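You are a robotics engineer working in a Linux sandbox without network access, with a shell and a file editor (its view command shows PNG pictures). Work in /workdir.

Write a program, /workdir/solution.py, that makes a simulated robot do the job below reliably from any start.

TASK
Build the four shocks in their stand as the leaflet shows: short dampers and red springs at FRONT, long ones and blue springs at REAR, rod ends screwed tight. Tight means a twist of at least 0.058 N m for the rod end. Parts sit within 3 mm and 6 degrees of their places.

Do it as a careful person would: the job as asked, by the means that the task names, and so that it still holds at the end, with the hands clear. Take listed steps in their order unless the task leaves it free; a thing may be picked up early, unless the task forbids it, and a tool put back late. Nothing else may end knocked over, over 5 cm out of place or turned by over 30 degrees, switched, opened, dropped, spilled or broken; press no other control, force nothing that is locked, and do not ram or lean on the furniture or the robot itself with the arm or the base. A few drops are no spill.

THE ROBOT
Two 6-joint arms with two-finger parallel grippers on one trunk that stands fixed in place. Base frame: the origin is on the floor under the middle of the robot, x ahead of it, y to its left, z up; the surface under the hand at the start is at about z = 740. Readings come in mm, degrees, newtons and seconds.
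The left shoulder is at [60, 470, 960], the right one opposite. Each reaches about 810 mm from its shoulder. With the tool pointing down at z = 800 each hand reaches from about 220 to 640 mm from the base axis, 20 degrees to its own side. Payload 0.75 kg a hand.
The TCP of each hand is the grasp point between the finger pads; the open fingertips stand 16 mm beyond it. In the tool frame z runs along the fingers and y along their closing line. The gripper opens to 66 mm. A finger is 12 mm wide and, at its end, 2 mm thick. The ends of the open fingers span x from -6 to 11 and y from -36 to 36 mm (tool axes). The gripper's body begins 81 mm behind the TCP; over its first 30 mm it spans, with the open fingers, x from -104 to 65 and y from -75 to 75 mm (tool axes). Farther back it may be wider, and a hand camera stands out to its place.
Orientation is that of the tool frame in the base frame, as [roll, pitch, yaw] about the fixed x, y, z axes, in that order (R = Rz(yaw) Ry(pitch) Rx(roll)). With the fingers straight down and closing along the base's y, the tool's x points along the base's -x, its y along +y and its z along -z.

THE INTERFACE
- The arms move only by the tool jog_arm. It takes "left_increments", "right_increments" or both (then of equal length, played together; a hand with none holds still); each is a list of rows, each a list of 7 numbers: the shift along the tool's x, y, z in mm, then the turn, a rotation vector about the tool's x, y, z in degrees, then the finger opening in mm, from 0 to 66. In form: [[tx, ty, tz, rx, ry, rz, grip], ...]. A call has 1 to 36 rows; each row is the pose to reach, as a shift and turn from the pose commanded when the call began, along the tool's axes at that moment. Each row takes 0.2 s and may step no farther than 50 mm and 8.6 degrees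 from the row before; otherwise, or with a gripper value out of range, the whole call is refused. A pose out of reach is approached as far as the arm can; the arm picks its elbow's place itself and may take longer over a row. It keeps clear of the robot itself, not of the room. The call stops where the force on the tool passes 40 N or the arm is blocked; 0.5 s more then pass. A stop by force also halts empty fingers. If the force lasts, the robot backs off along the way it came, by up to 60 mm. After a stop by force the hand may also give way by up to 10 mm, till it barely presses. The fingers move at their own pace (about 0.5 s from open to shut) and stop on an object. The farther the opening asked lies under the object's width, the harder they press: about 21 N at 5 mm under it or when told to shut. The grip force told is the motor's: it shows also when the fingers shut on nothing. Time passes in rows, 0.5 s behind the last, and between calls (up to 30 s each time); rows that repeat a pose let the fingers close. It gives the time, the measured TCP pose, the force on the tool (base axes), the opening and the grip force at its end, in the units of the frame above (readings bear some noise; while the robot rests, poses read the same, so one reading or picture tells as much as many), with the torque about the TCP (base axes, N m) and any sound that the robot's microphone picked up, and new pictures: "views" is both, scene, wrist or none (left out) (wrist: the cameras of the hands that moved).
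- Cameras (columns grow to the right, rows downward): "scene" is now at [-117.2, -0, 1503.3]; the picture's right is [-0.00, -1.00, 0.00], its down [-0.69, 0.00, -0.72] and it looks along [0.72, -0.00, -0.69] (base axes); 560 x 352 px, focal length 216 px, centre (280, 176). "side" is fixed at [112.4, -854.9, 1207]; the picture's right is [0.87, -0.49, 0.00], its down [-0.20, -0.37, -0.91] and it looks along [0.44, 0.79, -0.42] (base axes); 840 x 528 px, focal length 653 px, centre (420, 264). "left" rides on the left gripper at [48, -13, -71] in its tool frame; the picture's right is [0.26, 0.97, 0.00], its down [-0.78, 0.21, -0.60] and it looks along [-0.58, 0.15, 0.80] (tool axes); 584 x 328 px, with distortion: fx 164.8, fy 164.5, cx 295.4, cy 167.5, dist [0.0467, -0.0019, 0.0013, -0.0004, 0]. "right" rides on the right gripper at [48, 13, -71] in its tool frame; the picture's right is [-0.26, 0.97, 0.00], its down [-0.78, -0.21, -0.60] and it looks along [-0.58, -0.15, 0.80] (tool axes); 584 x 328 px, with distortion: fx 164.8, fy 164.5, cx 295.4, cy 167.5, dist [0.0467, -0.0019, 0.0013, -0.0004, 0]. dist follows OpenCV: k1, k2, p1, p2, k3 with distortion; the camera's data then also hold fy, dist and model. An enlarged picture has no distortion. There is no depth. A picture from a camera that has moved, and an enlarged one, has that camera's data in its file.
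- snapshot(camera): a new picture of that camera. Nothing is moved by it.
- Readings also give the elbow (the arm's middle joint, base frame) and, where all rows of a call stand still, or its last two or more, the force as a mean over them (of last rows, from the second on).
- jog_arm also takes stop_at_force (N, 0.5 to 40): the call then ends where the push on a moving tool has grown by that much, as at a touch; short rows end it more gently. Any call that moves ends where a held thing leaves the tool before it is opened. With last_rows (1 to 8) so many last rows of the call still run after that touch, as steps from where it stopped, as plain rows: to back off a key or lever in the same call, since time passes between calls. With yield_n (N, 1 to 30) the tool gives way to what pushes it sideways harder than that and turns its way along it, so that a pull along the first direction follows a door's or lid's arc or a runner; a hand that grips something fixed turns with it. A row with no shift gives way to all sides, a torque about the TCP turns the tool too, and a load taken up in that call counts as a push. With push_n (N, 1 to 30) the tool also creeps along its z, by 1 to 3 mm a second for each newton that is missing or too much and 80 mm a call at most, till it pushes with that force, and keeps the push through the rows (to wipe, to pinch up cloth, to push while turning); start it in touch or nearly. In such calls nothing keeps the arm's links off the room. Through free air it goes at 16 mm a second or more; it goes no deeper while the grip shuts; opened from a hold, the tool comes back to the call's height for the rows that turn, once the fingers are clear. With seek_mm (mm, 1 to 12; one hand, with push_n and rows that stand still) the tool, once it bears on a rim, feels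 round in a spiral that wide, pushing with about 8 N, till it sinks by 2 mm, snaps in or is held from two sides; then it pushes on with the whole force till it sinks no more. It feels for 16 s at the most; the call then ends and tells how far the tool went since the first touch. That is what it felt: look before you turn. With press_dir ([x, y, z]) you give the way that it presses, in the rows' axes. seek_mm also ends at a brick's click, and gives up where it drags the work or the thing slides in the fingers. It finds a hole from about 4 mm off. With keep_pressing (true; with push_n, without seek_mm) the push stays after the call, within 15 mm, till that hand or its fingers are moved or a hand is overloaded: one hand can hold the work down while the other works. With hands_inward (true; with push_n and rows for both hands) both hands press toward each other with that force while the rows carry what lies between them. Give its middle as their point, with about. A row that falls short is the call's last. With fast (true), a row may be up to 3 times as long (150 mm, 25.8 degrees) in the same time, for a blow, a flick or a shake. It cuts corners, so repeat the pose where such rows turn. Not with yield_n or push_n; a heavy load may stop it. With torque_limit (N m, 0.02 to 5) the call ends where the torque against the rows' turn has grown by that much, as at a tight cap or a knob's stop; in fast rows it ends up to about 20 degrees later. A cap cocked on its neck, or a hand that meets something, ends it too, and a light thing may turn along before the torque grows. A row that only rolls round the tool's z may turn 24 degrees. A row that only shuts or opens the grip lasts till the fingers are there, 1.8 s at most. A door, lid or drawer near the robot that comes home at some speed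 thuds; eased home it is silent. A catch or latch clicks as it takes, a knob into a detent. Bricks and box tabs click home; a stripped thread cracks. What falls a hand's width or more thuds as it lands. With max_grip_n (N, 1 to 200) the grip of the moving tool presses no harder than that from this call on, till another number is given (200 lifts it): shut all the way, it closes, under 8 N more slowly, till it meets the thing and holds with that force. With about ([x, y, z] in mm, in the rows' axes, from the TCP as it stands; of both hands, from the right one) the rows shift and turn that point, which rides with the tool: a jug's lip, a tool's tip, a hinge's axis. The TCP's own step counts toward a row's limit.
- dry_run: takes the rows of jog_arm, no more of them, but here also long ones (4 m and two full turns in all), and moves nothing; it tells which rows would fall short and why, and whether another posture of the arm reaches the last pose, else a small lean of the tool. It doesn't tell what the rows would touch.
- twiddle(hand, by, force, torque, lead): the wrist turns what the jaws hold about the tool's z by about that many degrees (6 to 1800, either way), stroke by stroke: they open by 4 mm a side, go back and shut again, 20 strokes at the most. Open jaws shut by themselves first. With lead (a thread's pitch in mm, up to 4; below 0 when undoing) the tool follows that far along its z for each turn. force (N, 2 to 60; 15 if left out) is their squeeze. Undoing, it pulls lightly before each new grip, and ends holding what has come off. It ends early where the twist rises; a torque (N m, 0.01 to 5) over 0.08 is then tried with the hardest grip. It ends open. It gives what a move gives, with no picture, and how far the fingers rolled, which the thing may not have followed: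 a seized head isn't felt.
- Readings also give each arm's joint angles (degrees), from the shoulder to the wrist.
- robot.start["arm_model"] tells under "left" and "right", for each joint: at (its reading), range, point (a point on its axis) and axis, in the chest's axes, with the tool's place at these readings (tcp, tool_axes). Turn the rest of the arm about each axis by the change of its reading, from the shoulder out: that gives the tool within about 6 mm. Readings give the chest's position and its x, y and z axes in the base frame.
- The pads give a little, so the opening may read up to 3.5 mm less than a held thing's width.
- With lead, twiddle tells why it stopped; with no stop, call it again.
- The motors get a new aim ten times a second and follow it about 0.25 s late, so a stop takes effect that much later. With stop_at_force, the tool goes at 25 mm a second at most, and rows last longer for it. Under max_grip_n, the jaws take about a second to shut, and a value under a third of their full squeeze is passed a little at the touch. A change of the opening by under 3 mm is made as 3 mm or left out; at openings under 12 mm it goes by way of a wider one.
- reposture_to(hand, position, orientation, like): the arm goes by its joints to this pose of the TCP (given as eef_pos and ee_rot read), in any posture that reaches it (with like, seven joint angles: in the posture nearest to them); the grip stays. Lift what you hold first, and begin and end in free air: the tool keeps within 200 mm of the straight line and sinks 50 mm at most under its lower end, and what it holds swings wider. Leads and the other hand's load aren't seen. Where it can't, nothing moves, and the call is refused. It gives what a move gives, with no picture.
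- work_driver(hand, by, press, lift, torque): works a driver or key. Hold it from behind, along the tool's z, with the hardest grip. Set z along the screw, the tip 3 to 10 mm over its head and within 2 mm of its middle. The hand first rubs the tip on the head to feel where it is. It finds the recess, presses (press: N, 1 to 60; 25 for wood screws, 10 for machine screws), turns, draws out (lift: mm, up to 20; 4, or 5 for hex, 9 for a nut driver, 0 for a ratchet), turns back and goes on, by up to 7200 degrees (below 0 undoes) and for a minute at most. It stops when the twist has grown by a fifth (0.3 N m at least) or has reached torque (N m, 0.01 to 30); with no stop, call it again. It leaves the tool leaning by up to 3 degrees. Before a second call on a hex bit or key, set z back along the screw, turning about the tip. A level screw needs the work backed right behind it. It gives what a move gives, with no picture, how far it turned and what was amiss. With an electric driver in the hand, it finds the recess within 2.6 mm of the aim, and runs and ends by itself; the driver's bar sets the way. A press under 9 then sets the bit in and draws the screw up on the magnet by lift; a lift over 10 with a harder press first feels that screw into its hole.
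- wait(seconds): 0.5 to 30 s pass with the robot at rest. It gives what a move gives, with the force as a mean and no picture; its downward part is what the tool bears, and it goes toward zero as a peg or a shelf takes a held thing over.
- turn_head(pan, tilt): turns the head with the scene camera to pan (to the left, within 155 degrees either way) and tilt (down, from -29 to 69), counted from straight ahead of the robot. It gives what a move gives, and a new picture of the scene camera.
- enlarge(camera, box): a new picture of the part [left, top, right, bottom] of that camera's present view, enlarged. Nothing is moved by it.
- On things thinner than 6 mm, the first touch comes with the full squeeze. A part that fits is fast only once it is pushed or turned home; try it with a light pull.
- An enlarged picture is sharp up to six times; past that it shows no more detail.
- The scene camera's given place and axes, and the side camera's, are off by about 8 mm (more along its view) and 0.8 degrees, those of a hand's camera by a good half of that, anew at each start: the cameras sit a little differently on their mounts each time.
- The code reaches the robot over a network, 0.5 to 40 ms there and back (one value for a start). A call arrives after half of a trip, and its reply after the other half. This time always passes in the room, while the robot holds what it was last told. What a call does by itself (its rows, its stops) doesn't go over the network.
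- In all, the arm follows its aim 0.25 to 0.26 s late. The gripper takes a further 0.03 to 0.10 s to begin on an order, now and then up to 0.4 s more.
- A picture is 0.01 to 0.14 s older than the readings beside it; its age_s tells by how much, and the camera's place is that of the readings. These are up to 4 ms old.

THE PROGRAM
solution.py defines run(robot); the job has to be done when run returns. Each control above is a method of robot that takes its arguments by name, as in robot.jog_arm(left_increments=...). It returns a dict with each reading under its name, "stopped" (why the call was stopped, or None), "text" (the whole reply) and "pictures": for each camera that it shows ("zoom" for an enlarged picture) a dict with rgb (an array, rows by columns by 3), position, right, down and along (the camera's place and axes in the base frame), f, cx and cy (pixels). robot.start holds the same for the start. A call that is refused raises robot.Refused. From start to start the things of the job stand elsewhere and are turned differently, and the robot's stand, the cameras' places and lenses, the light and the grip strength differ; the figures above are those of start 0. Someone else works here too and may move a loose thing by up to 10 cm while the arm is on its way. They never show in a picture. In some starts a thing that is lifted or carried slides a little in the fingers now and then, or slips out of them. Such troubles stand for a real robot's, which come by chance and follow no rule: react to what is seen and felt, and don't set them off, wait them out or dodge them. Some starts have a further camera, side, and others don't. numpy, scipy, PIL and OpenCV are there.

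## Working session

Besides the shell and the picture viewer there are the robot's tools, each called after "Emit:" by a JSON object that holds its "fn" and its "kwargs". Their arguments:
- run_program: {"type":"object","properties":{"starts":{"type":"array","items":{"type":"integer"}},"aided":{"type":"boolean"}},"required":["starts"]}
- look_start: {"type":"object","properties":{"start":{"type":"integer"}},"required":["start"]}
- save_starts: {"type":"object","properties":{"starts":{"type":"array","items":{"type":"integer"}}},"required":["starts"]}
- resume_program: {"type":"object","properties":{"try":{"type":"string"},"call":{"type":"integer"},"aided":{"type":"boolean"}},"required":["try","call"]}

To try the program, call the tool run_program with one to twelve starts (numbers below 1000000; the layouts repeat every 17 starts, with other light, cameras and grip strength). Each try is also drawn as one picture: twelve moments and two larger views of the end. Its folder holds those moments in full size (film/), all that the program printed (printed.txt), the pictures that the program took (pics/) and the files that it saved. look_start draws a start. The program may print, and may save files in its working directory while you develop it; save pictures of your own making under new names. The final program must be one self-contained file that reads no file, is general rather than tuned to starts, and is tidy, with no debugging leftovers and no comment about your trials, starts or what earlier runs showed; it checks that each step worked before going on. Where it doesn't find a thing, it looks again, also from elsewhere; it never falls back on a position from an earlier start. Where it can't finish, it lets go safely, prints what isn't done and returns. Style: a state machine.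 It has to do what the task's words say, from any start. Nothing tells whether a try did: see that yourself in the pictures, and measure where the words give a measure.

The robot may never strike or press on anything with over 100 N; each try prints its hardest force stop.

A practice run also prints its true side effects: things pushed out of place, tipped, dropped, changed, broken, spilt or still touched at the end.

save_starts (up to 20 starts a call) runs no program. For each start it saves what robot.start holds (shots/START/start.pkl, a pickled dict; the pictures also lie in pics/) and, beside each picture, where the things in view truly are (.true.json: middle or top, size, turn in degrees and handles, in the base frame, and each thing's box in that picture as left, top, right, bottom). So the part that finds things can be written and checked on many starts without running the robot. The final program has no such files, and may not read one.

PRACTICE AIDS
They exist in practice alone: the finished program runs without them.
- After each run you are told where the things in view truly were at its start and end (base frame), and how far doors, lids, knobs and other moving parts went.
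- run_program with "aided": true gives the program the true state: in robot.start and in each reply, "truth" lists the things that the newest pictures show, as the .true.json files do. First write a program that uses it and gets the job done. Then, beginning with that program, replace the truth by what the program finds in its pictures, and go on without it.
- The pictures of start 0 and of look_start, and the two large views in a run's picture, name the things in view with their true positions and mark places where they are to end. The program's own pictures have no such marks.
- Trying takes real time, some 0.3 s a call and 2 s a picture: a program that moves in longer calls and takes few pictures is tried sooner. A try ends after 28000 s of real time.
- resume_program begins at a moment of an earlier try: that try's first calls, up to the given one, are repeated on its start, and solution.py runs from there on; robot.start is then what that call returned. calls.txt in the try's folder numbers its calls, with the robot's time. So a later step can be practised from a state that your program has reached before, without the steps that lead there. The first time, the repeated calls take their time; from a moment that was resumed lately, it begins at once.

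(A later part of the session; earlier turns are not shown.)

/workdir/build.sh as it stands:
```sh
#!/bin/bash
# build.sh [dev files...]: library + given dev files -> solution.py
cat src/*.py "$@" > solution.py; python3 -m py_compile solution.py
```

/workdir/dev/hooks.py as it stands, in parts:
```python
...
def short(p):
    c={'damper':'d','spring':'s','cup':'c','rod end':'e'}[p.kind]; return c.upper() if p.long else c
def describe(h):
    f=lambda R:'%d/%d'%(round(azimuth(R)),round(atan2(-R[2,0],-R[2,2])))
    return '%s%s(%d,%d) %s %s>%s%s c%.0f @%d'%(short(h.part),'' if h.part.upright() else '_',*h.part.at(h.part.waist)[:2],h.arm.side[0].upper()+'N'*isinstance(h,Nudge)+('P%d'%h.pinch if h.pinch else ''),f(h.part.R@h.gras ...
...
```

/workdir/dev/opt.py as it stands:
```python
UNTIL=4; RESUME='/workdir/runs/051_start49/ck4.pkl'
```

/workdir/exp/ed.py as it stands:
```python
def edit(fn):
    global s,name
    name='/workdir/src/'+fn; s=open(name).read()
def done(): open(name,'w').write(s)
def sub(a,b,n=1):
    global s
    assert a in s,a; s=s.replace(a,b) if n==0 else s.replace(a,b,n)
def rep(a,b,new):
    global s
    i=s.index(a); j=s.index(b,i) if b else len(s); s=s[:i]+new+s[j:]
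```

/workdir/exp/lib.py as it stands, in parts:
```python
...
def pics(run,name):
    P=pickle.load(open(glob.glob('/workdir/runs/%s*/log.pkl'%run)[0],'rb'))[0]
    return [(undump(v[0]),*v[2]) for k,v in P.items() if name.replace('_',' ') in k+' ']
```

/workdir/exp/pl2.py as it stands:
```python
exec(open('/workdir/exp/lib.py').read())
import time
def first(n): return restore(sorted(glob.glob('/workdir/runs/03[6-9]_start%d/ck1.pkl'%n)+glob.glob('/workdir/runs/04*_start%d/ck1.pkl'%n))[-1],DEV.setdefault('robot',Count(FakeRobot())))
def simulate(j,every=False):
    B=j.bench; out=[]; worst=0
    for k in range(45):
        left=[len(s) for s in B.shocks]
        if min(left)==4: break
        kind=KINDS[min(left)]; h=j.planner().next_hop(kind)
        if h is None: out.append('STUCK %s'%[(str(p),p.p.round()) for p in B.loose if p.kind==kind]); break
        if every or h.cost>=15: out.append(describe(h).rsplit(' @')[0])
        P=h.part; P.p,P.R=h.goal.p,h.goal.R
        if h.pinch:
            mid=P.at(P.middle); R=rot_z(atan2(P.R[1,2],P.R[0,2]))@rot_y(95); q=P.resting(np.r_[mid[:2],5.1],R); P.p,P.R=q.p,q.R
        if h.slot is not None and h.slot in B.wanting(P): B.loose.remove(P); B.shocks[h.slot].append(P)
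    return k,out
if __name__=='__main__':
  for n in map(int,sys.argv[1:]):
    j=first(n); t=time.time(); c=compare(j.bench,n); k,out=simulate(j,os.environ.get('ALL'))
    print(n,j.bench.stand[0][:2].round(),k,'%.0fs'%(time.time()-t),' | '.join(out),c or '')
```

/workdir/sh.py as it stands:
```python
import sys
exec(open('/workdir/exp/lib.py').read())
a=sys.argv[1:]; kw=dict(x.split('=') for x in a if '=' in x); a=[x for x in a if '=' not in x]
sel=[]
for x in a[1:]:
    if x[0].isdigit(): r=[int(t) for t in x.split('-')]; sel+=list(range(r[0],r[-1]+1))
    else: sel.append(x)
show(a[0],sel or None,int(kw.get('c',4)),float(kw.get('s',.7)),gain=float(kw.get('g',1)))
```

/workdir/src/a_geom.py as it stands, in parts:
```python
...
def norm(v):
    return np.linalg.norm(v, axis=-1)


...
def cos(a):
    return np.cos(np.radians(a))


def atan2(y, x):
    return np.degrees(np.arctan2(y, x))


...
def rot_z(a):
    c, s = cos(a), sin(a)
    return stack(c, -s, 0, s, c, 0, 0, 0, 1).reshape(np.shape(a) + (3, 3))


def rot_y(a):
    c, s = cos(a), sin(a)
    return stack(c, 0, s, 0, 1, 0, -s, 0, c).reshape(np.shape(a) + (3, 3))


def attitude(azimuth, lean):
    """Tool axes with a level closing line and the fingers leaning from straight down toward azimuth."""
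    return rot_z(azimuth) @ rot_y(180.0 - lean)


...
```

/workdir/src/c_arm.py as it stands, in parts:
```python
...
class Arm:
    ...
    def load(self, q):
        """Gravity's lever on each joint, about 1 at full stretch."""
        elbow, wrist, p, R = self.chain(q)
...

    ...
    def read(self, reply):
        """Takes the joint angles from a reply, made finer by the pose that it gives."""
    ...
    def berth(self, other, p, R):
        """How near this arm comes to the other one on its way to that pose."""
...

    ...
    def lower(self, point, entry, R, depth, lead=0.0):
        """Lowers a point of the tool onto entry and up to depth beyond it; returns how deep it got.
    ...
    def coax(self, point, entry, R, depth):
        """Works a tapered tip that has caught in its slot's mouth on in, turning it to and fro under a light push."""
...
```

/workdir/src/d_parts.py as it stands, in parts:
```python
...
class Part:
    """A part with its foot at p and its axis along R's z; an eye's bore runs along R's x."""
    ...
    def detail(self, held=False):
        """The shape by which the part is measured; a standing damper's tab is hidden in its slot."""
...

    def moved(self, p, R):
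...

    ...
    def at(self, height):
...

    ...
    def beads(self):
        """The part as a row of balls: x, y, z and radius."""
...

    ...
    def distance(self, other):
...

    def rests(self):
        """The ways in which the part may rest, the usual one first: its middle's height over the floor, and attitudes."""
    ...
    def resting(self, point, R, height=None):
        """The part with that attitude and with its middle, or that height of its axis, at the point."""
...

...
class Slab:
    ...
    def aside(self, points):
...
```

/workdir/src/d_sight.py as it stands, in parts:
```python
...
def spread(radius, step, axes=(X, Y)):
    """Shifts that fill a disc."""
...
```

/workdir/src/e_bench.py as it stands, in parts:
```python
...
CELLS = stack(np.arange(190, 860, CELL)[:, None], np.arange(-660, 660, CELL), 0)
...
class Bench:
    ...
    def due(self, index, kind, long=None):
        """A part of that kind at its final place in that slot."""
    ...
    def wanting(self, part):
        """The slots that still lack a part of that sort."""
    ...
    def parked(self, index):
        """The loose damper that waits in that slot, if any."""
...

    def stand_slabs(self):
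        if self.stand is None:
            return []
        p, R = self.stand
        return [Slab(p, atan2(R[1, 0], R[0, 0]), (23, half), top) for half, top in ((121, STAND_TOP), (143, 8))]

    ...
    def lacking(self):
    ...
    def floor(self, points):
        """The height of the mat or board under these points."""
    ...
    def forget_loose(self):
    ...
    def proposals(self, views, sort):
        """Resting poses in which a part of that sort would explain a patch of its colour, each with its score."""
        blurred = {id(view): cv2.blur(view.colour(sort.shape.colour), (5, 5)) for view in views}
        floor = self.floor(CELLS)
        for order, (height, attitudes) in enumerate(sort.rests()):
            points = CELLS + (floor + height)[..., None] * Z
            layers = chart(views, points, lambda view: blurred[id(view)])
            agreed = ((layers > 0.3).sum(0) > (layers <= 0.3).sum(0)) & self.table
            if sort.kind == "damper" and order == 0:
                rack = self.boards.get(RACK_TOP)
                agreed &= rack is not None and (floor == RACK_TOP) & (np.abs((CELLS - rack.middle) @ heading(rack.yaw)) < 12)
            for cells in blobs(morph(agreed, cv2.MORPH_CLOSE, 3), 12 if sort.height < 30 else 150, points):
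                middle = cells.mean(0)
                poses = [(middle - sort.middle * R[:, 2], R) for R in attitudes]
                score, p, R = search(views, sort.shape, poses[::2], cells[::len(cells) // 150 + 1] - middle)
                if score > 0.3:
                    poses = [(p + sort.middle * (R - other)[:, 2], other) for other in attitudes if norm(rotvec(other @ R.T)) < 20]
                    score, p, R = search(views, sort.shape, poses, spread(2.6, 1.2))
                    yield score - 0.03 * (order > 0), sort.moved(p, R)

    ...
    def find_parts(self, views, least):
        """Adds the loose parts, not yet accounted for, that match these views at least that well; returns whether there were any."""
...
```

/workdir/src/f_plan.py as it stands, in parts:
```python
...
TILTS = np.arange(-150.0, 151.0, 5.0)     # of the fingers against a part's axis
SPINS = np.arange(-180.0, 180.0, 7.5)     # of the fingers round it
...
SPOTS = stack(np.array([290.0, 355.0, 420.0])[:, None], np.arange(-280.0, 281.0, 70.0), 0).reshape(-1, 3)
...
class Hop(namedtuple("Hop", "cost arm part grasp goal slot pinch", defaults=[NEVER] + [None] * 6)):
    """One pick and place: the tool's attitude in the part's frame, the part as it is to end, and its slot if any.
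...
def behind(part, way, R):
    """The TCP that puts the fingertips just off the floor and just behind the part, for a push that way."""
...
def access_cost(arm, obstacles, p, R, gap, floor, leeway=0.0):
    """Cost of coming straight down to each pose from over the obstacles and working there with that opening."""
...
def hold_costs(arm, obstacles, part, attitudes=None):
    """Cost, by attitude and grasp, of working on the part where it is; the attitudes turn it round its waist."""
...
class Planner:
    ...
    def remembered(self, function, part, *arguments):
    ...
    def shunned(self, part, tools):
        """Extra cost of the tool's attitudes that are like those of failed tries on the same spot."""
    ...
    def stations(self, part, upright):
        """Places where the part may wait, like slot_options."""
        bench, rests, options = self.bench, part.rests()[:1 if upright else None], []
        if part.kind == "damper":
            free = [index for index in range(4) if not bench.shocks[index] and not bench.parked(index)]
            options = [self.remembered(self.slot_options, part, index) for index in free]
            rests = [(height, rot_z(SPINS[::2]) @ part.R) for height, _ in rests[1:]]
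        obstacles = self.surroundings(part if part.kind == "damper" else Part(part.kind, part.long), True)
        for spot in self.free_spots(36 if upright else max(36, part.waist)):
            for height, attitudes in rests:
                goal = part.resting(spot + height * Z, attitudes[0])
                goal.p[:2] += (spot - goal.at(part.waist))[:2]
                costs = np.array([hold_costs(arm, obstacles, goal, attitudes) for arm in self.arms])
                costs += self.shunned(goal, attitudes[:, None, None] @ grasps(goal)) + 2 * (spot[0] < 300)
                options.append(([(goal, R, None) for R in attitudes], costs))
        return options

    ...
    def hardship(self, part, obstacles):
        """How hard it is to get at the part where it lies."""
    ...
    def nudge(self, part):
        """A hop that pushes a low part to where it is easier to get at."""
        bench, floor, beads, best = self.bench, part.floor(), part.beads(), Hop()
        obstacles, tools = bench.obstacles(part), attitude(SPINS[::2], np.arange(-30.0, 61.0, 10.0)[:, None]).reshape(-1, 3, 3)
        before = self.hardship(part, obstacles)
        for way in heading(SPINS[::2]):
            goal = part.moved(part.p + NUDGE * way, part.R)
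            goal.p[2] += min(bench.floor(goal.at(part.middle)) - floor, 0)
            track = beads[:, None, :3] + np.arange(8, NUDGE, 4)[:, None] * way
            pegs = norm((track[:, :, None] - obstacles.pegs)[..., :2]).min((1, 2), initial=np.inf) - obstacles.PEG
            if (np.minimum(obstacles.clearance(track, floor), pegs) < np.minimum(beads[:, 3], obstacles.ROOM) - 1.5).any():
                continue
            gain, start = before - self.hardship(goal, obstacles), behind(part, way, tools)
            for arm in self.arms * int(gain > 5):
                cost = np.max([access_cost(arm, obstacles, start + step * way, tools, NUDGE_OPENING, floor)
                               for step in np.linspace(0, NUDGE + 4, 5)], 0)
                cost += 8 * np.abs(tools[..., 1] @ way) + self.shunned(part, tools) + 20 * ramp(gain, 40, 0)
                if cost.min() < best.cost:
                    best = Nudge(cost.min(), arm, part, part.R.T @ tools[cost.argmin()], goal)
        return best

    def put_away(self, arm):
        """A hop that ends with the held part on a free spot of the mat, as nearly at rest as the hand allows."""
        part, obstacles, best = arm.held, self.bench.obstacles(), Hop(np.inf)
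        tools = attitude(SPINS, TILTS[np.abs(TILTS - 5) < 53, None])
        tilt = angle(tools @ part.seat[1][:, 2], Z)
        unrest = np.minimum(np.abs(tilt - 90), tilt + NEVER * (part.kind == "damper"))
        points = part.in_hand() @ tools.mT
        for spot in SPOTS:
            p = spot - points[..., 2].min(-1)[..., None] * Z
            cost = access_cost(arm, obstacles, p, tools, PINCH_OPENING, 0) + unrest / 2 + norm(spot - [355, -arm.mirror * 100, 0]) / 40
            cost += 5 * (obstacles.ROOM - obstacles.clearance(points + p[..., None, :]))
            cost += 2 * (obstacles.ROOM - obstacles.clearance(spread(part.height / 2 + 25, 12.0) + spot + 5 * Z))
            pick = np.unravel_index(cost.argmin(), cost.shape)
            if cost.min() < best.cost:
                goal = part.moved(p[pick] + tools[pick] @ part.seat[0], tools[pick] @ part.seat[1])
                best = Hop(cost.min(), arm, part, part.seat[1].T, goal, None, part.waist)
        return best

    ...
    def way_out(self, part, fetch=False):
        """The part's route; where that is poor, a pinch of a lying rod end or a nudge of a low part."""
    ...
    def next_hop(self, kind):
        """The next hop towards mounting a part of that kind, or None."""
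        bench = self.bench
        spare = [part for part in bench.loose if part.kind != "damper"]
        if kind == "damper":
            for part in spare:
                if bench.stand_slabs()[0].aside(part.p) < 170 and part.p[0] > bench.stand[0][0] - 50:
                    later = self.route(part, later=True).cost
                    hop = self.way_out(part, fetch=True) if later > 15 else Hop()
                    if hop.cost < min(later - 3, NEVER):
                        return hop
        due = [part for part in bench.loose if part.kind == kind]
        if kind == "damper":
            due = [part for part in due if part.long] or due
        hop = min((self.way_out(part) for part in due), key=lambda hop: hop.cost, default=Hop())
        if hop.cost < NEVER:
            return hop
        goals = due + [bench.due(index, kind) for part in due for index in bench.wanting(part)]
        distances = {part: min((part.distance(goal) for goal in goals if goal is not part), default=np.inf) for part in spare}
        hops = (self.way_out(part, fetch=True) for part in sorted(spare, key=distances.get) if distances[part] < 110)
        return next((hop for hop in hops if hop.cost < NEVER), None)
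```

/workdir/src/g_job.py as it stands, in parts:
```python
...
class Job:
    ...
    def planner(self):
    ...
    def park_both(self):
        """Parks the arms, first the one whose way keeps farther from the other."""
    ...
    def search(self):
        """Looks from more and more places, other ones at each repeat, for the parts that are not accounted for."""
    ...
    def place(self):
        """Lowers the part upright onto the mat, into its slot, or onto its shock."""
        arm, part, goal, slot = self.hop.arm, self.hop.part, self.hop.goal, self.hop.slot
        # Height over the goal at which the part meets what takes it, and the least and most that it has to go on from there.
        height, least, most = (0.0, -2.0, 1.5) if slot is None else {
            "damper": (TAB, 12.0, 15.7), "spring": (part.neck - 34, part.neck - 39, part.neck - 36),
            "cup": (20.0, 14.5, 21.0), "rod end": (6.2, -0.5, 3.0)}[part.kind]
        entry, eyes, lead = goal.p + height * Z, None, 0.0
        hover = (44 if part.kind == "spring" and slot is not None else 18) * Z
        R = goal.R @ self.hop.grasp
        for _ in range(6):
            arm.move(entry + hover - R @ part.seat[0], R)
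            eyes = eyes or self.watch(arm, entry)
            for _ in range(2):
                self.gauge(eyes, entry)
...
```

```bash
cd /workdir; cat > /tmp/e1.py <<'EOF'
exec(open('/workdir/exp/ed.py').read())
edit('e_bench.py')
rep('''                score, p, R = search(views, sort.shape, poses[::2]''','''                    yield score''','''                score, p, R = search(views, sort.shape, poses[::1 + small], cells[::len(cells) // 150 + 1] - middle)
                if score > 0.3:
                    turns = np.arange(-15.0, 16.0, 15 if small else 3) if len(attitudes) > 1 else np.zeros(1)
                    poses = [(p + sort.middle * (R - other)[:, 2], other) for other in rot_z(turns) @ R]
                    score, p, R = search(views, sort.moved(p, R).shape_at_rest(), poses, spread(2.6 if small or not order else 7.5, 1.2))
''')
sub('''        floor = self.floor(CELLS)
''','''        floor, small = self.floor(CELLS), sort.height < 30
''')
sub('12 if sort.height < 30 else 150','12 if small else 150')
sub('''sort.moved(p, R).shape_at_rest()''','''sort.shape if small else sort.moved(p, R).detail()''')
sub('''    def stand_slabs(self):''','''    def vacant(self):
        return [index for index, shock in enumerate(self.shocks) if not shock and not self.parked(index)]

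    def stand_slabs(self):''')
done()
edit('f_plan.py')
sub('''            free = [index for index in range(4) if not bench.shocks[index] and not bench.parked(index)]
            options = [self.remembered(self.slot_options, part, index) for index in free]
''','''            options = [self.remembered(self.slot_options, part, index) for index in self.bench.vacant()]
''')
sub('''        bench, rests, options = self.bench, part.rests()[:1 if upright else None], []''','''        rests, options = part.rests()[:1 if upright else None], []''')
rep('''        """A hop that ends with the held part on a free spot''','''        tools = attitude(SPINS, TILTS[np.abs(TILTS - 5) < 53''','''        """A hop that ends with a held damper in a vacant slot, or else with the part at rest on a free spot of the mat."""
        part, obstacles, best = arm.held, self.bench.obstacles(), Hop(np.inf)
        for index, flip in itertools.product(self.bench.vacant(), (0, 180) if part.kind == "damper" else ()):
            goal = self.bench.due(index, "damper", part.long)
            goal.R = rot_z(flip) @ goal.R
            R = goal.R @ part.seat[1].T
            cost = access_cost(arm, obstacles, (goal.p - R @ part.seat[0])[None], R[None], part.opening, 0)[0] + self.shunned(goal, R)
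            if cost < min(best.cost, 24):
                best = Hop(cost, arm, part, part.seat[1].T, goal, index)
        if best.arm:
            return best
''')
done()
EOF
python3 /tmp/e1.py; cat > exp/ld2.py <<'EOF'
exec(open('/workdir/exp/pl2.py').read().split("if __name__")[0])
for run,h,name in (('054_start49',5,'pano'),('051_start49',5,'h4_pano')):
    j=load(run,h); B=j.bench; V=[v[0] for v in pics(run,name)]; t=time.time(); B.forget_loose()
    while B.find_parts(V[:6],0.55): pass
    print([(str(p),p.at(p.middle).round().tolist(),round(atan2(p.R[1,2],p.R[0,2]))) for p in B.loose if p.kind=='damper'],B.lacking(),'%.0fs'%(time.time()-t))
rng=np.random.default_rng(0)
for k in range(8):
    j=load('054_start49',5); B=j.bench; S=Part('damper',True)
    while 1:
        R=rot_z(rng.uniform(0,360))@rot_y(95)@rot_z(rng.uniform(0,180)); D=S.resting(np.r_[rng.uniform(280,470),rng.uniform(-200,350),11.3],R)
        if min(D.distance(p) for p in B.loose)>5 and B.stand_slabs()[1].aside(D.beads()[:,:3]).min()>13: break
    B.loose=[p for p in B.loose if not(p.kind=='damper' and p.long)]+[D]; out=[]; t=time.time()
    for n in range(6):
        h=j.planner().next_hop('damper')
        if h is None: out.append('STUCK'); break
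        out.append(describe(h).rsplit(' @')[0]); P=h.part; P.p,P.R=h.goal.p,h.goal.R
        if h.slot is not None and h.slot in B.wanting(P):
            B.loose.remove(P); B.shocks[h.slot].append(P)
            if P is D: break
    print(round(atan2(R[1,2],R[0,2])),' | '.join(out),'%.0fs'%(time.time()-t))
EOF
python3 exp/ld2.py
```

```text
[('short damper', [589.0, 314.0, 57.0], 0), ('short damper', [568.0, 220.0, 57.0], 0), ('long damper', [277.0, 223.0, 11.0], -46)] 0 15s
[('short damper', [589.0, 314.0, 57.0], 0), ('short damper', [569.0, 220.0, 57.0], 0), ('long damper', [348.0, -157.0, 11.0], 104)] 0 16s
-131 e_(354,-140) R 84/-35>135/60(355,-70) c16 | e(355,-70) L -45/25>-60/25(420,-70) c14 | e(420,-70) L -60/25>-75/25(355,-70) c14 | e(355,-70) L -75/25>-60/25(420,-70) c14 | e(420,-70) L -60/25>-75/25(355,-70) c14 | e(355,-70) L -75/25>-60/25(420,-70) c14 19s
-51 D_(424,-110) R 129/-15>99/-15(290,-280)_ c36 | D_(290,-280) R -81/-40>-7/55#3 c6 2s
-49 D_(343,25) R -49/-40>83/55#3 c6 1s
141 D_(315,148) L -39/5>156/5(290,0)_ c42 | D_(290,0) R -24/-35>15/60#3 c11 3s
162 e_(354,-140) R 84/-35>135/60(355,-70) c16 | c(435,-254) R 29/10>45/10(420,-70) c14 | c(420,-70) R 45/5>52/5(355,-70) c14 | c(355,-70) R 52/10>45/10(420,-70) c14 | c(420,-70) R 45/5>52/5(355,-70) c14 | c(355,-70) R 52/10>45/10(420,-70) c14 20s
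108 D_(315,327) L -73/0>152/0(290,0)_ c41 | D_(290,0) R -28/-40>60/55#3 c10 2s
131 D_(393,317) L -48/0>162/0(290,0)_ c36 | D_(290,0) R -19/-40>-15/55#3 c6 3s
-87 D_(381,222) L -87/0>-42/0(290,0)_ c35 | D_(290,0) R -42/-40>90/55#3 c6 2s
```

```bash
cd /workdir; cat > exp/ld2.py <<'EOF'
exec(open('/workdir/exp/pl2.py').read().split("if __name__")[0])
rng=np.random.default_rng(0)
for k in range(24):
    j=load('054_start49',5); B=j.bench; S=Part('damper',True)
    while 1:
        R=rot_z(rng.uniform(0,360))@rot_y(95)@rot_z(rng.uniform(0,180)); D=S.resting(np.r_[rng.uniform(280,470),rng.uniform(-200,350),11.3],R)
        if min(D.distance(p) for p in B.loose)>5 and B.stand_slabs()[1].aside(D.beads()[:,:3]).min()>13: break
    B.loose=[p for p in B.loose if not(p.kind=='damper' and p.long)]+[D]; t=time.time()
    h=j.planner().way_out(D)
    if h.cost>60:
        print(k,D.at(D.waist).round(),round(atan2(R[1,2],R[0,2])),h.arm and describe(h),[round(hold_costs(a,B.obstacles(D),D).min()) for a in j.arms],sorted((round(D.distance(p)),short(p)) for p in B.loose if p is not D)[:2])
        B.loose=[D]; h=j.planner().way_out(D); print('   alone',h.arm and describe(h),[round(hold_costs(a,B.obstacles(D),D).min()) for a in j.arms])
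EOF
python3 exp/ld2.py
```

```text
0 [ 282. -198.   10.] -131 D_(281,-198) R 44/128>0/30#3 c1001 @797 [0, 1000] [(21, 'e'), (129, 'c')]
   alone D_(281,-198) R 44/128>0/30#3 c1001 @797 [0, 1000]
4 [ 315. -168.   10.] 162 D_(314,-168) R 166/-66>0/30#3 c1001 @797 [1, 1000] [(8, 'e'), (73, 'c')]
   alone D_(314,-168) R 166/-66>0/30#3 c1001 @797 [1, 1000]
9 [423. 309.  10.] 173 D_(422,309) L -8/0>-143/0(290,210)_ c97 @797 [1000, 0] [(20, 's'), (39, 's')]
   alone D_(422,309) L -8/0>-128/0(355,70)_ c93 @797 [1000, 0]
13 [448. -66.  10.] 93 D_(448,-66) R -92/127>0/30#3 c1001 @797 [1000, 4] [(13, 'c'), (79, 'e')]
   alone D_(448,-66) R -92/127>0/30#3 c1001 @797 [1000, 4]
16 [274.   6.  10.] 150 D_(273,5) R 150/5>45/5(290,-210)_ c86 @797 [1, 0] [(77, 'S'), (79, 'c')]
   alone D_(273,5) R 150/5>45/5(355,-140)_ c82 @797 [1, 0]
21 [313. 161.  10.] -50 D_(312,161) R 125/127>0/30#3 c1001 @797 [1000, 0] [(25, 'S'), (58, 'S')]
   alone D_(312,161) R 125/127>0/30#3 c1001 @797 [1000, 0]
```

```bash
cd /workdir; cat > /tmp/e1.py <<'EOF'
exec(open('/workdir/exp/ed.py').read())
edit('f_plan.py')
sub('''            gain, start = before - self.hardship(goal, obstacles), behind(part, way, tools)
''','''            rolling = 12 * norm(np.cross(way, part.R[:, 2])) ** 4 * (part.kind == "damper")
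            gain, start = before - self.hardship(goal, obstacles) + rolling, behind(part, way, tools)
''')
sub('''"""A hop that pushes a low part to where it is easier to get at."""''','''"""A hop that pushes a low part to where it is easier to get at; a damper's tab also turns as it rolls."""''')
sub('''        hops = (self.way_out(part, fetch=True) for part in sorted(spare, key=distances.get) if distances[part] < 110)
''','''        near = [part for part in spare if distances[part] < (110 if norm((SPOTS - part.at(part.waist))[:, :2]).min() > 10 else 45)]
        hops = (self.way_out(part, fetch=True) for part in sorted(near, key=distances.get))
''')
done()
EOF
python3 /tmp/e1.py; cat dev/t16.py; ls runs/050_start7; python3 sh.py 050_start7 0-5 c=3 s=.8
```

```text
RESUME='/workdir/runs/037_start7/ck12.pkl'
def _t(self):
  try:
    B=self.bench; A=self.arms[1]; cup=B.shocks[1][2]; off=np.array([-0.6,-4.7,0.6]); way=unit(-off*[1,1,0])
    R=attitude(-15,30); R=rot(25*heading(-15))@R; c=cup.p+off+14.5*Z-3.5*way
    print(R[:,1],posture_cost(A,c-R@PAD,R))
    self.travel(A,c-R@PAD,R,36); A.look(); eyes=self.watch(A,c); W=eyes[-1]
    def pic(n):
        keep(n,W.zoom(W.look(),[c+20*Z,c-40*Z],12)); keep(n,A.zoom(A.look(),[A.spot(PAD),A.spot(PAD)-5*Z],16)); note(n,A.spot(PAD)-c,A.gap,np.array(A.reply[A.side+'_contact_force']))
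    A.move(c+20*Z-R@PAD,R); A.settle(c-R@PAD,R,0.7,5); pic('open'); A.squeeze(0); pic('shut'); self.robot.wait(seconds=5); A.squeeze(0); pic('5s')
    self.let_go(A,36); pic('end')
  except Trouble as t: note(t)
  return None
_t.__name__='choose'; Job.choose=_t
calls.txt
film
film.png
log.pkl
notes.txt
pics
printed.txt
solution.py
```

View /workdir/v/a.png

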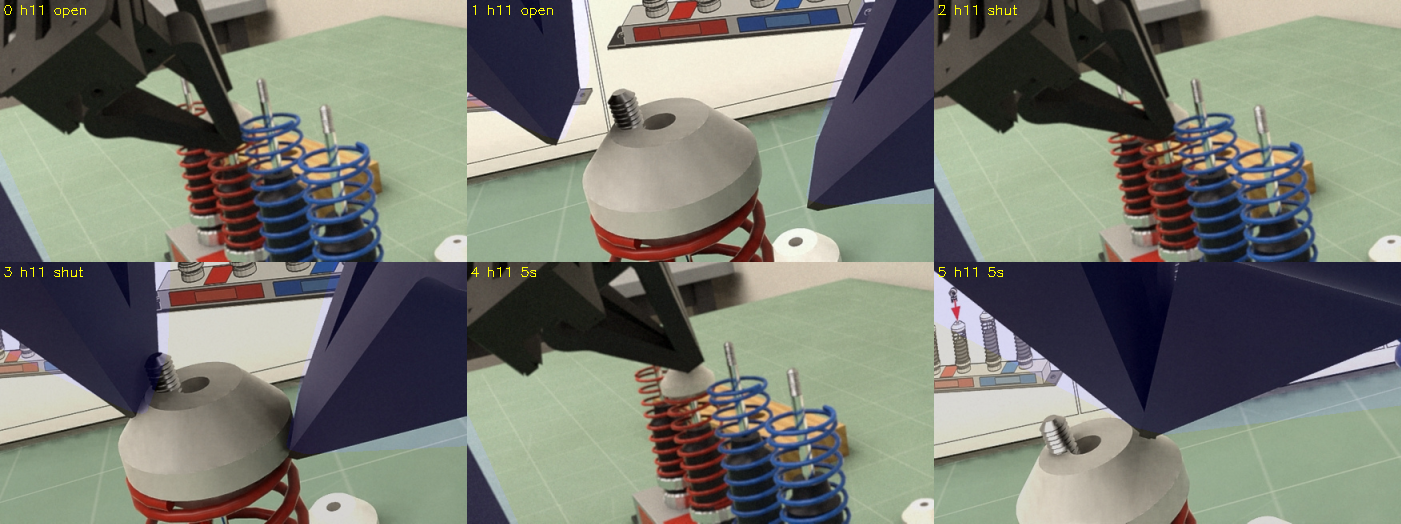

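```bash
cd /workdir; grep -A9 "^HOP 11 " runs/037_start7/notes.txt | grep "depth\|check"; grep -h "^depth\|^HOP\|^check" runs/051_*/notes.txt runs/037_*/notes.txt | awk '/^HOP/{c=($3~/^c/ && $5~/#/)} c&&/^depth/{printf "%s ",$2}'; echo; cat > /tmp/e1.py <<'EOF'
exec(open('/workdir/exp/ed.py').read())
edit('g_job.py')
sub('"cup": (20.0, 14.5, 21.0)','"cup": (20.0, 10.5, 12.0)')
done()
EOF
python3 /tmp/e1.py; echo "UNTIL=999" > dev/opt.py; ./build.sh dev/hooks.py dev/opt.py
```

```text
depth 19.4 23:(0.7,0.4,2.0)(1.6,0.2,-19.4)
check 0.84 0.88 (-0.6,-4.7,0.6) (3.8,-2.3,0.0)
17.7 19.4 17.3 16.9 18.8 17.5 16.5 17.0 20.0 19.8 16.5 19.3 18.9 19.3 17.1 16.5 19.0 16.6 17.8 16.6 19.8 20.1 17.9 15.9 16.8 19.4 18.8 16.6 16.9 17.6 17.0 17.5 17.0 20.5 18.5 15.9 17.6 18.5 19.8 16.3 17.6 17.2 16.2 17.0 19.4 20.2 16.6 21.0 17.1 17.0 17.1 17.1 18.5 16.2 18.7 18.1 
```

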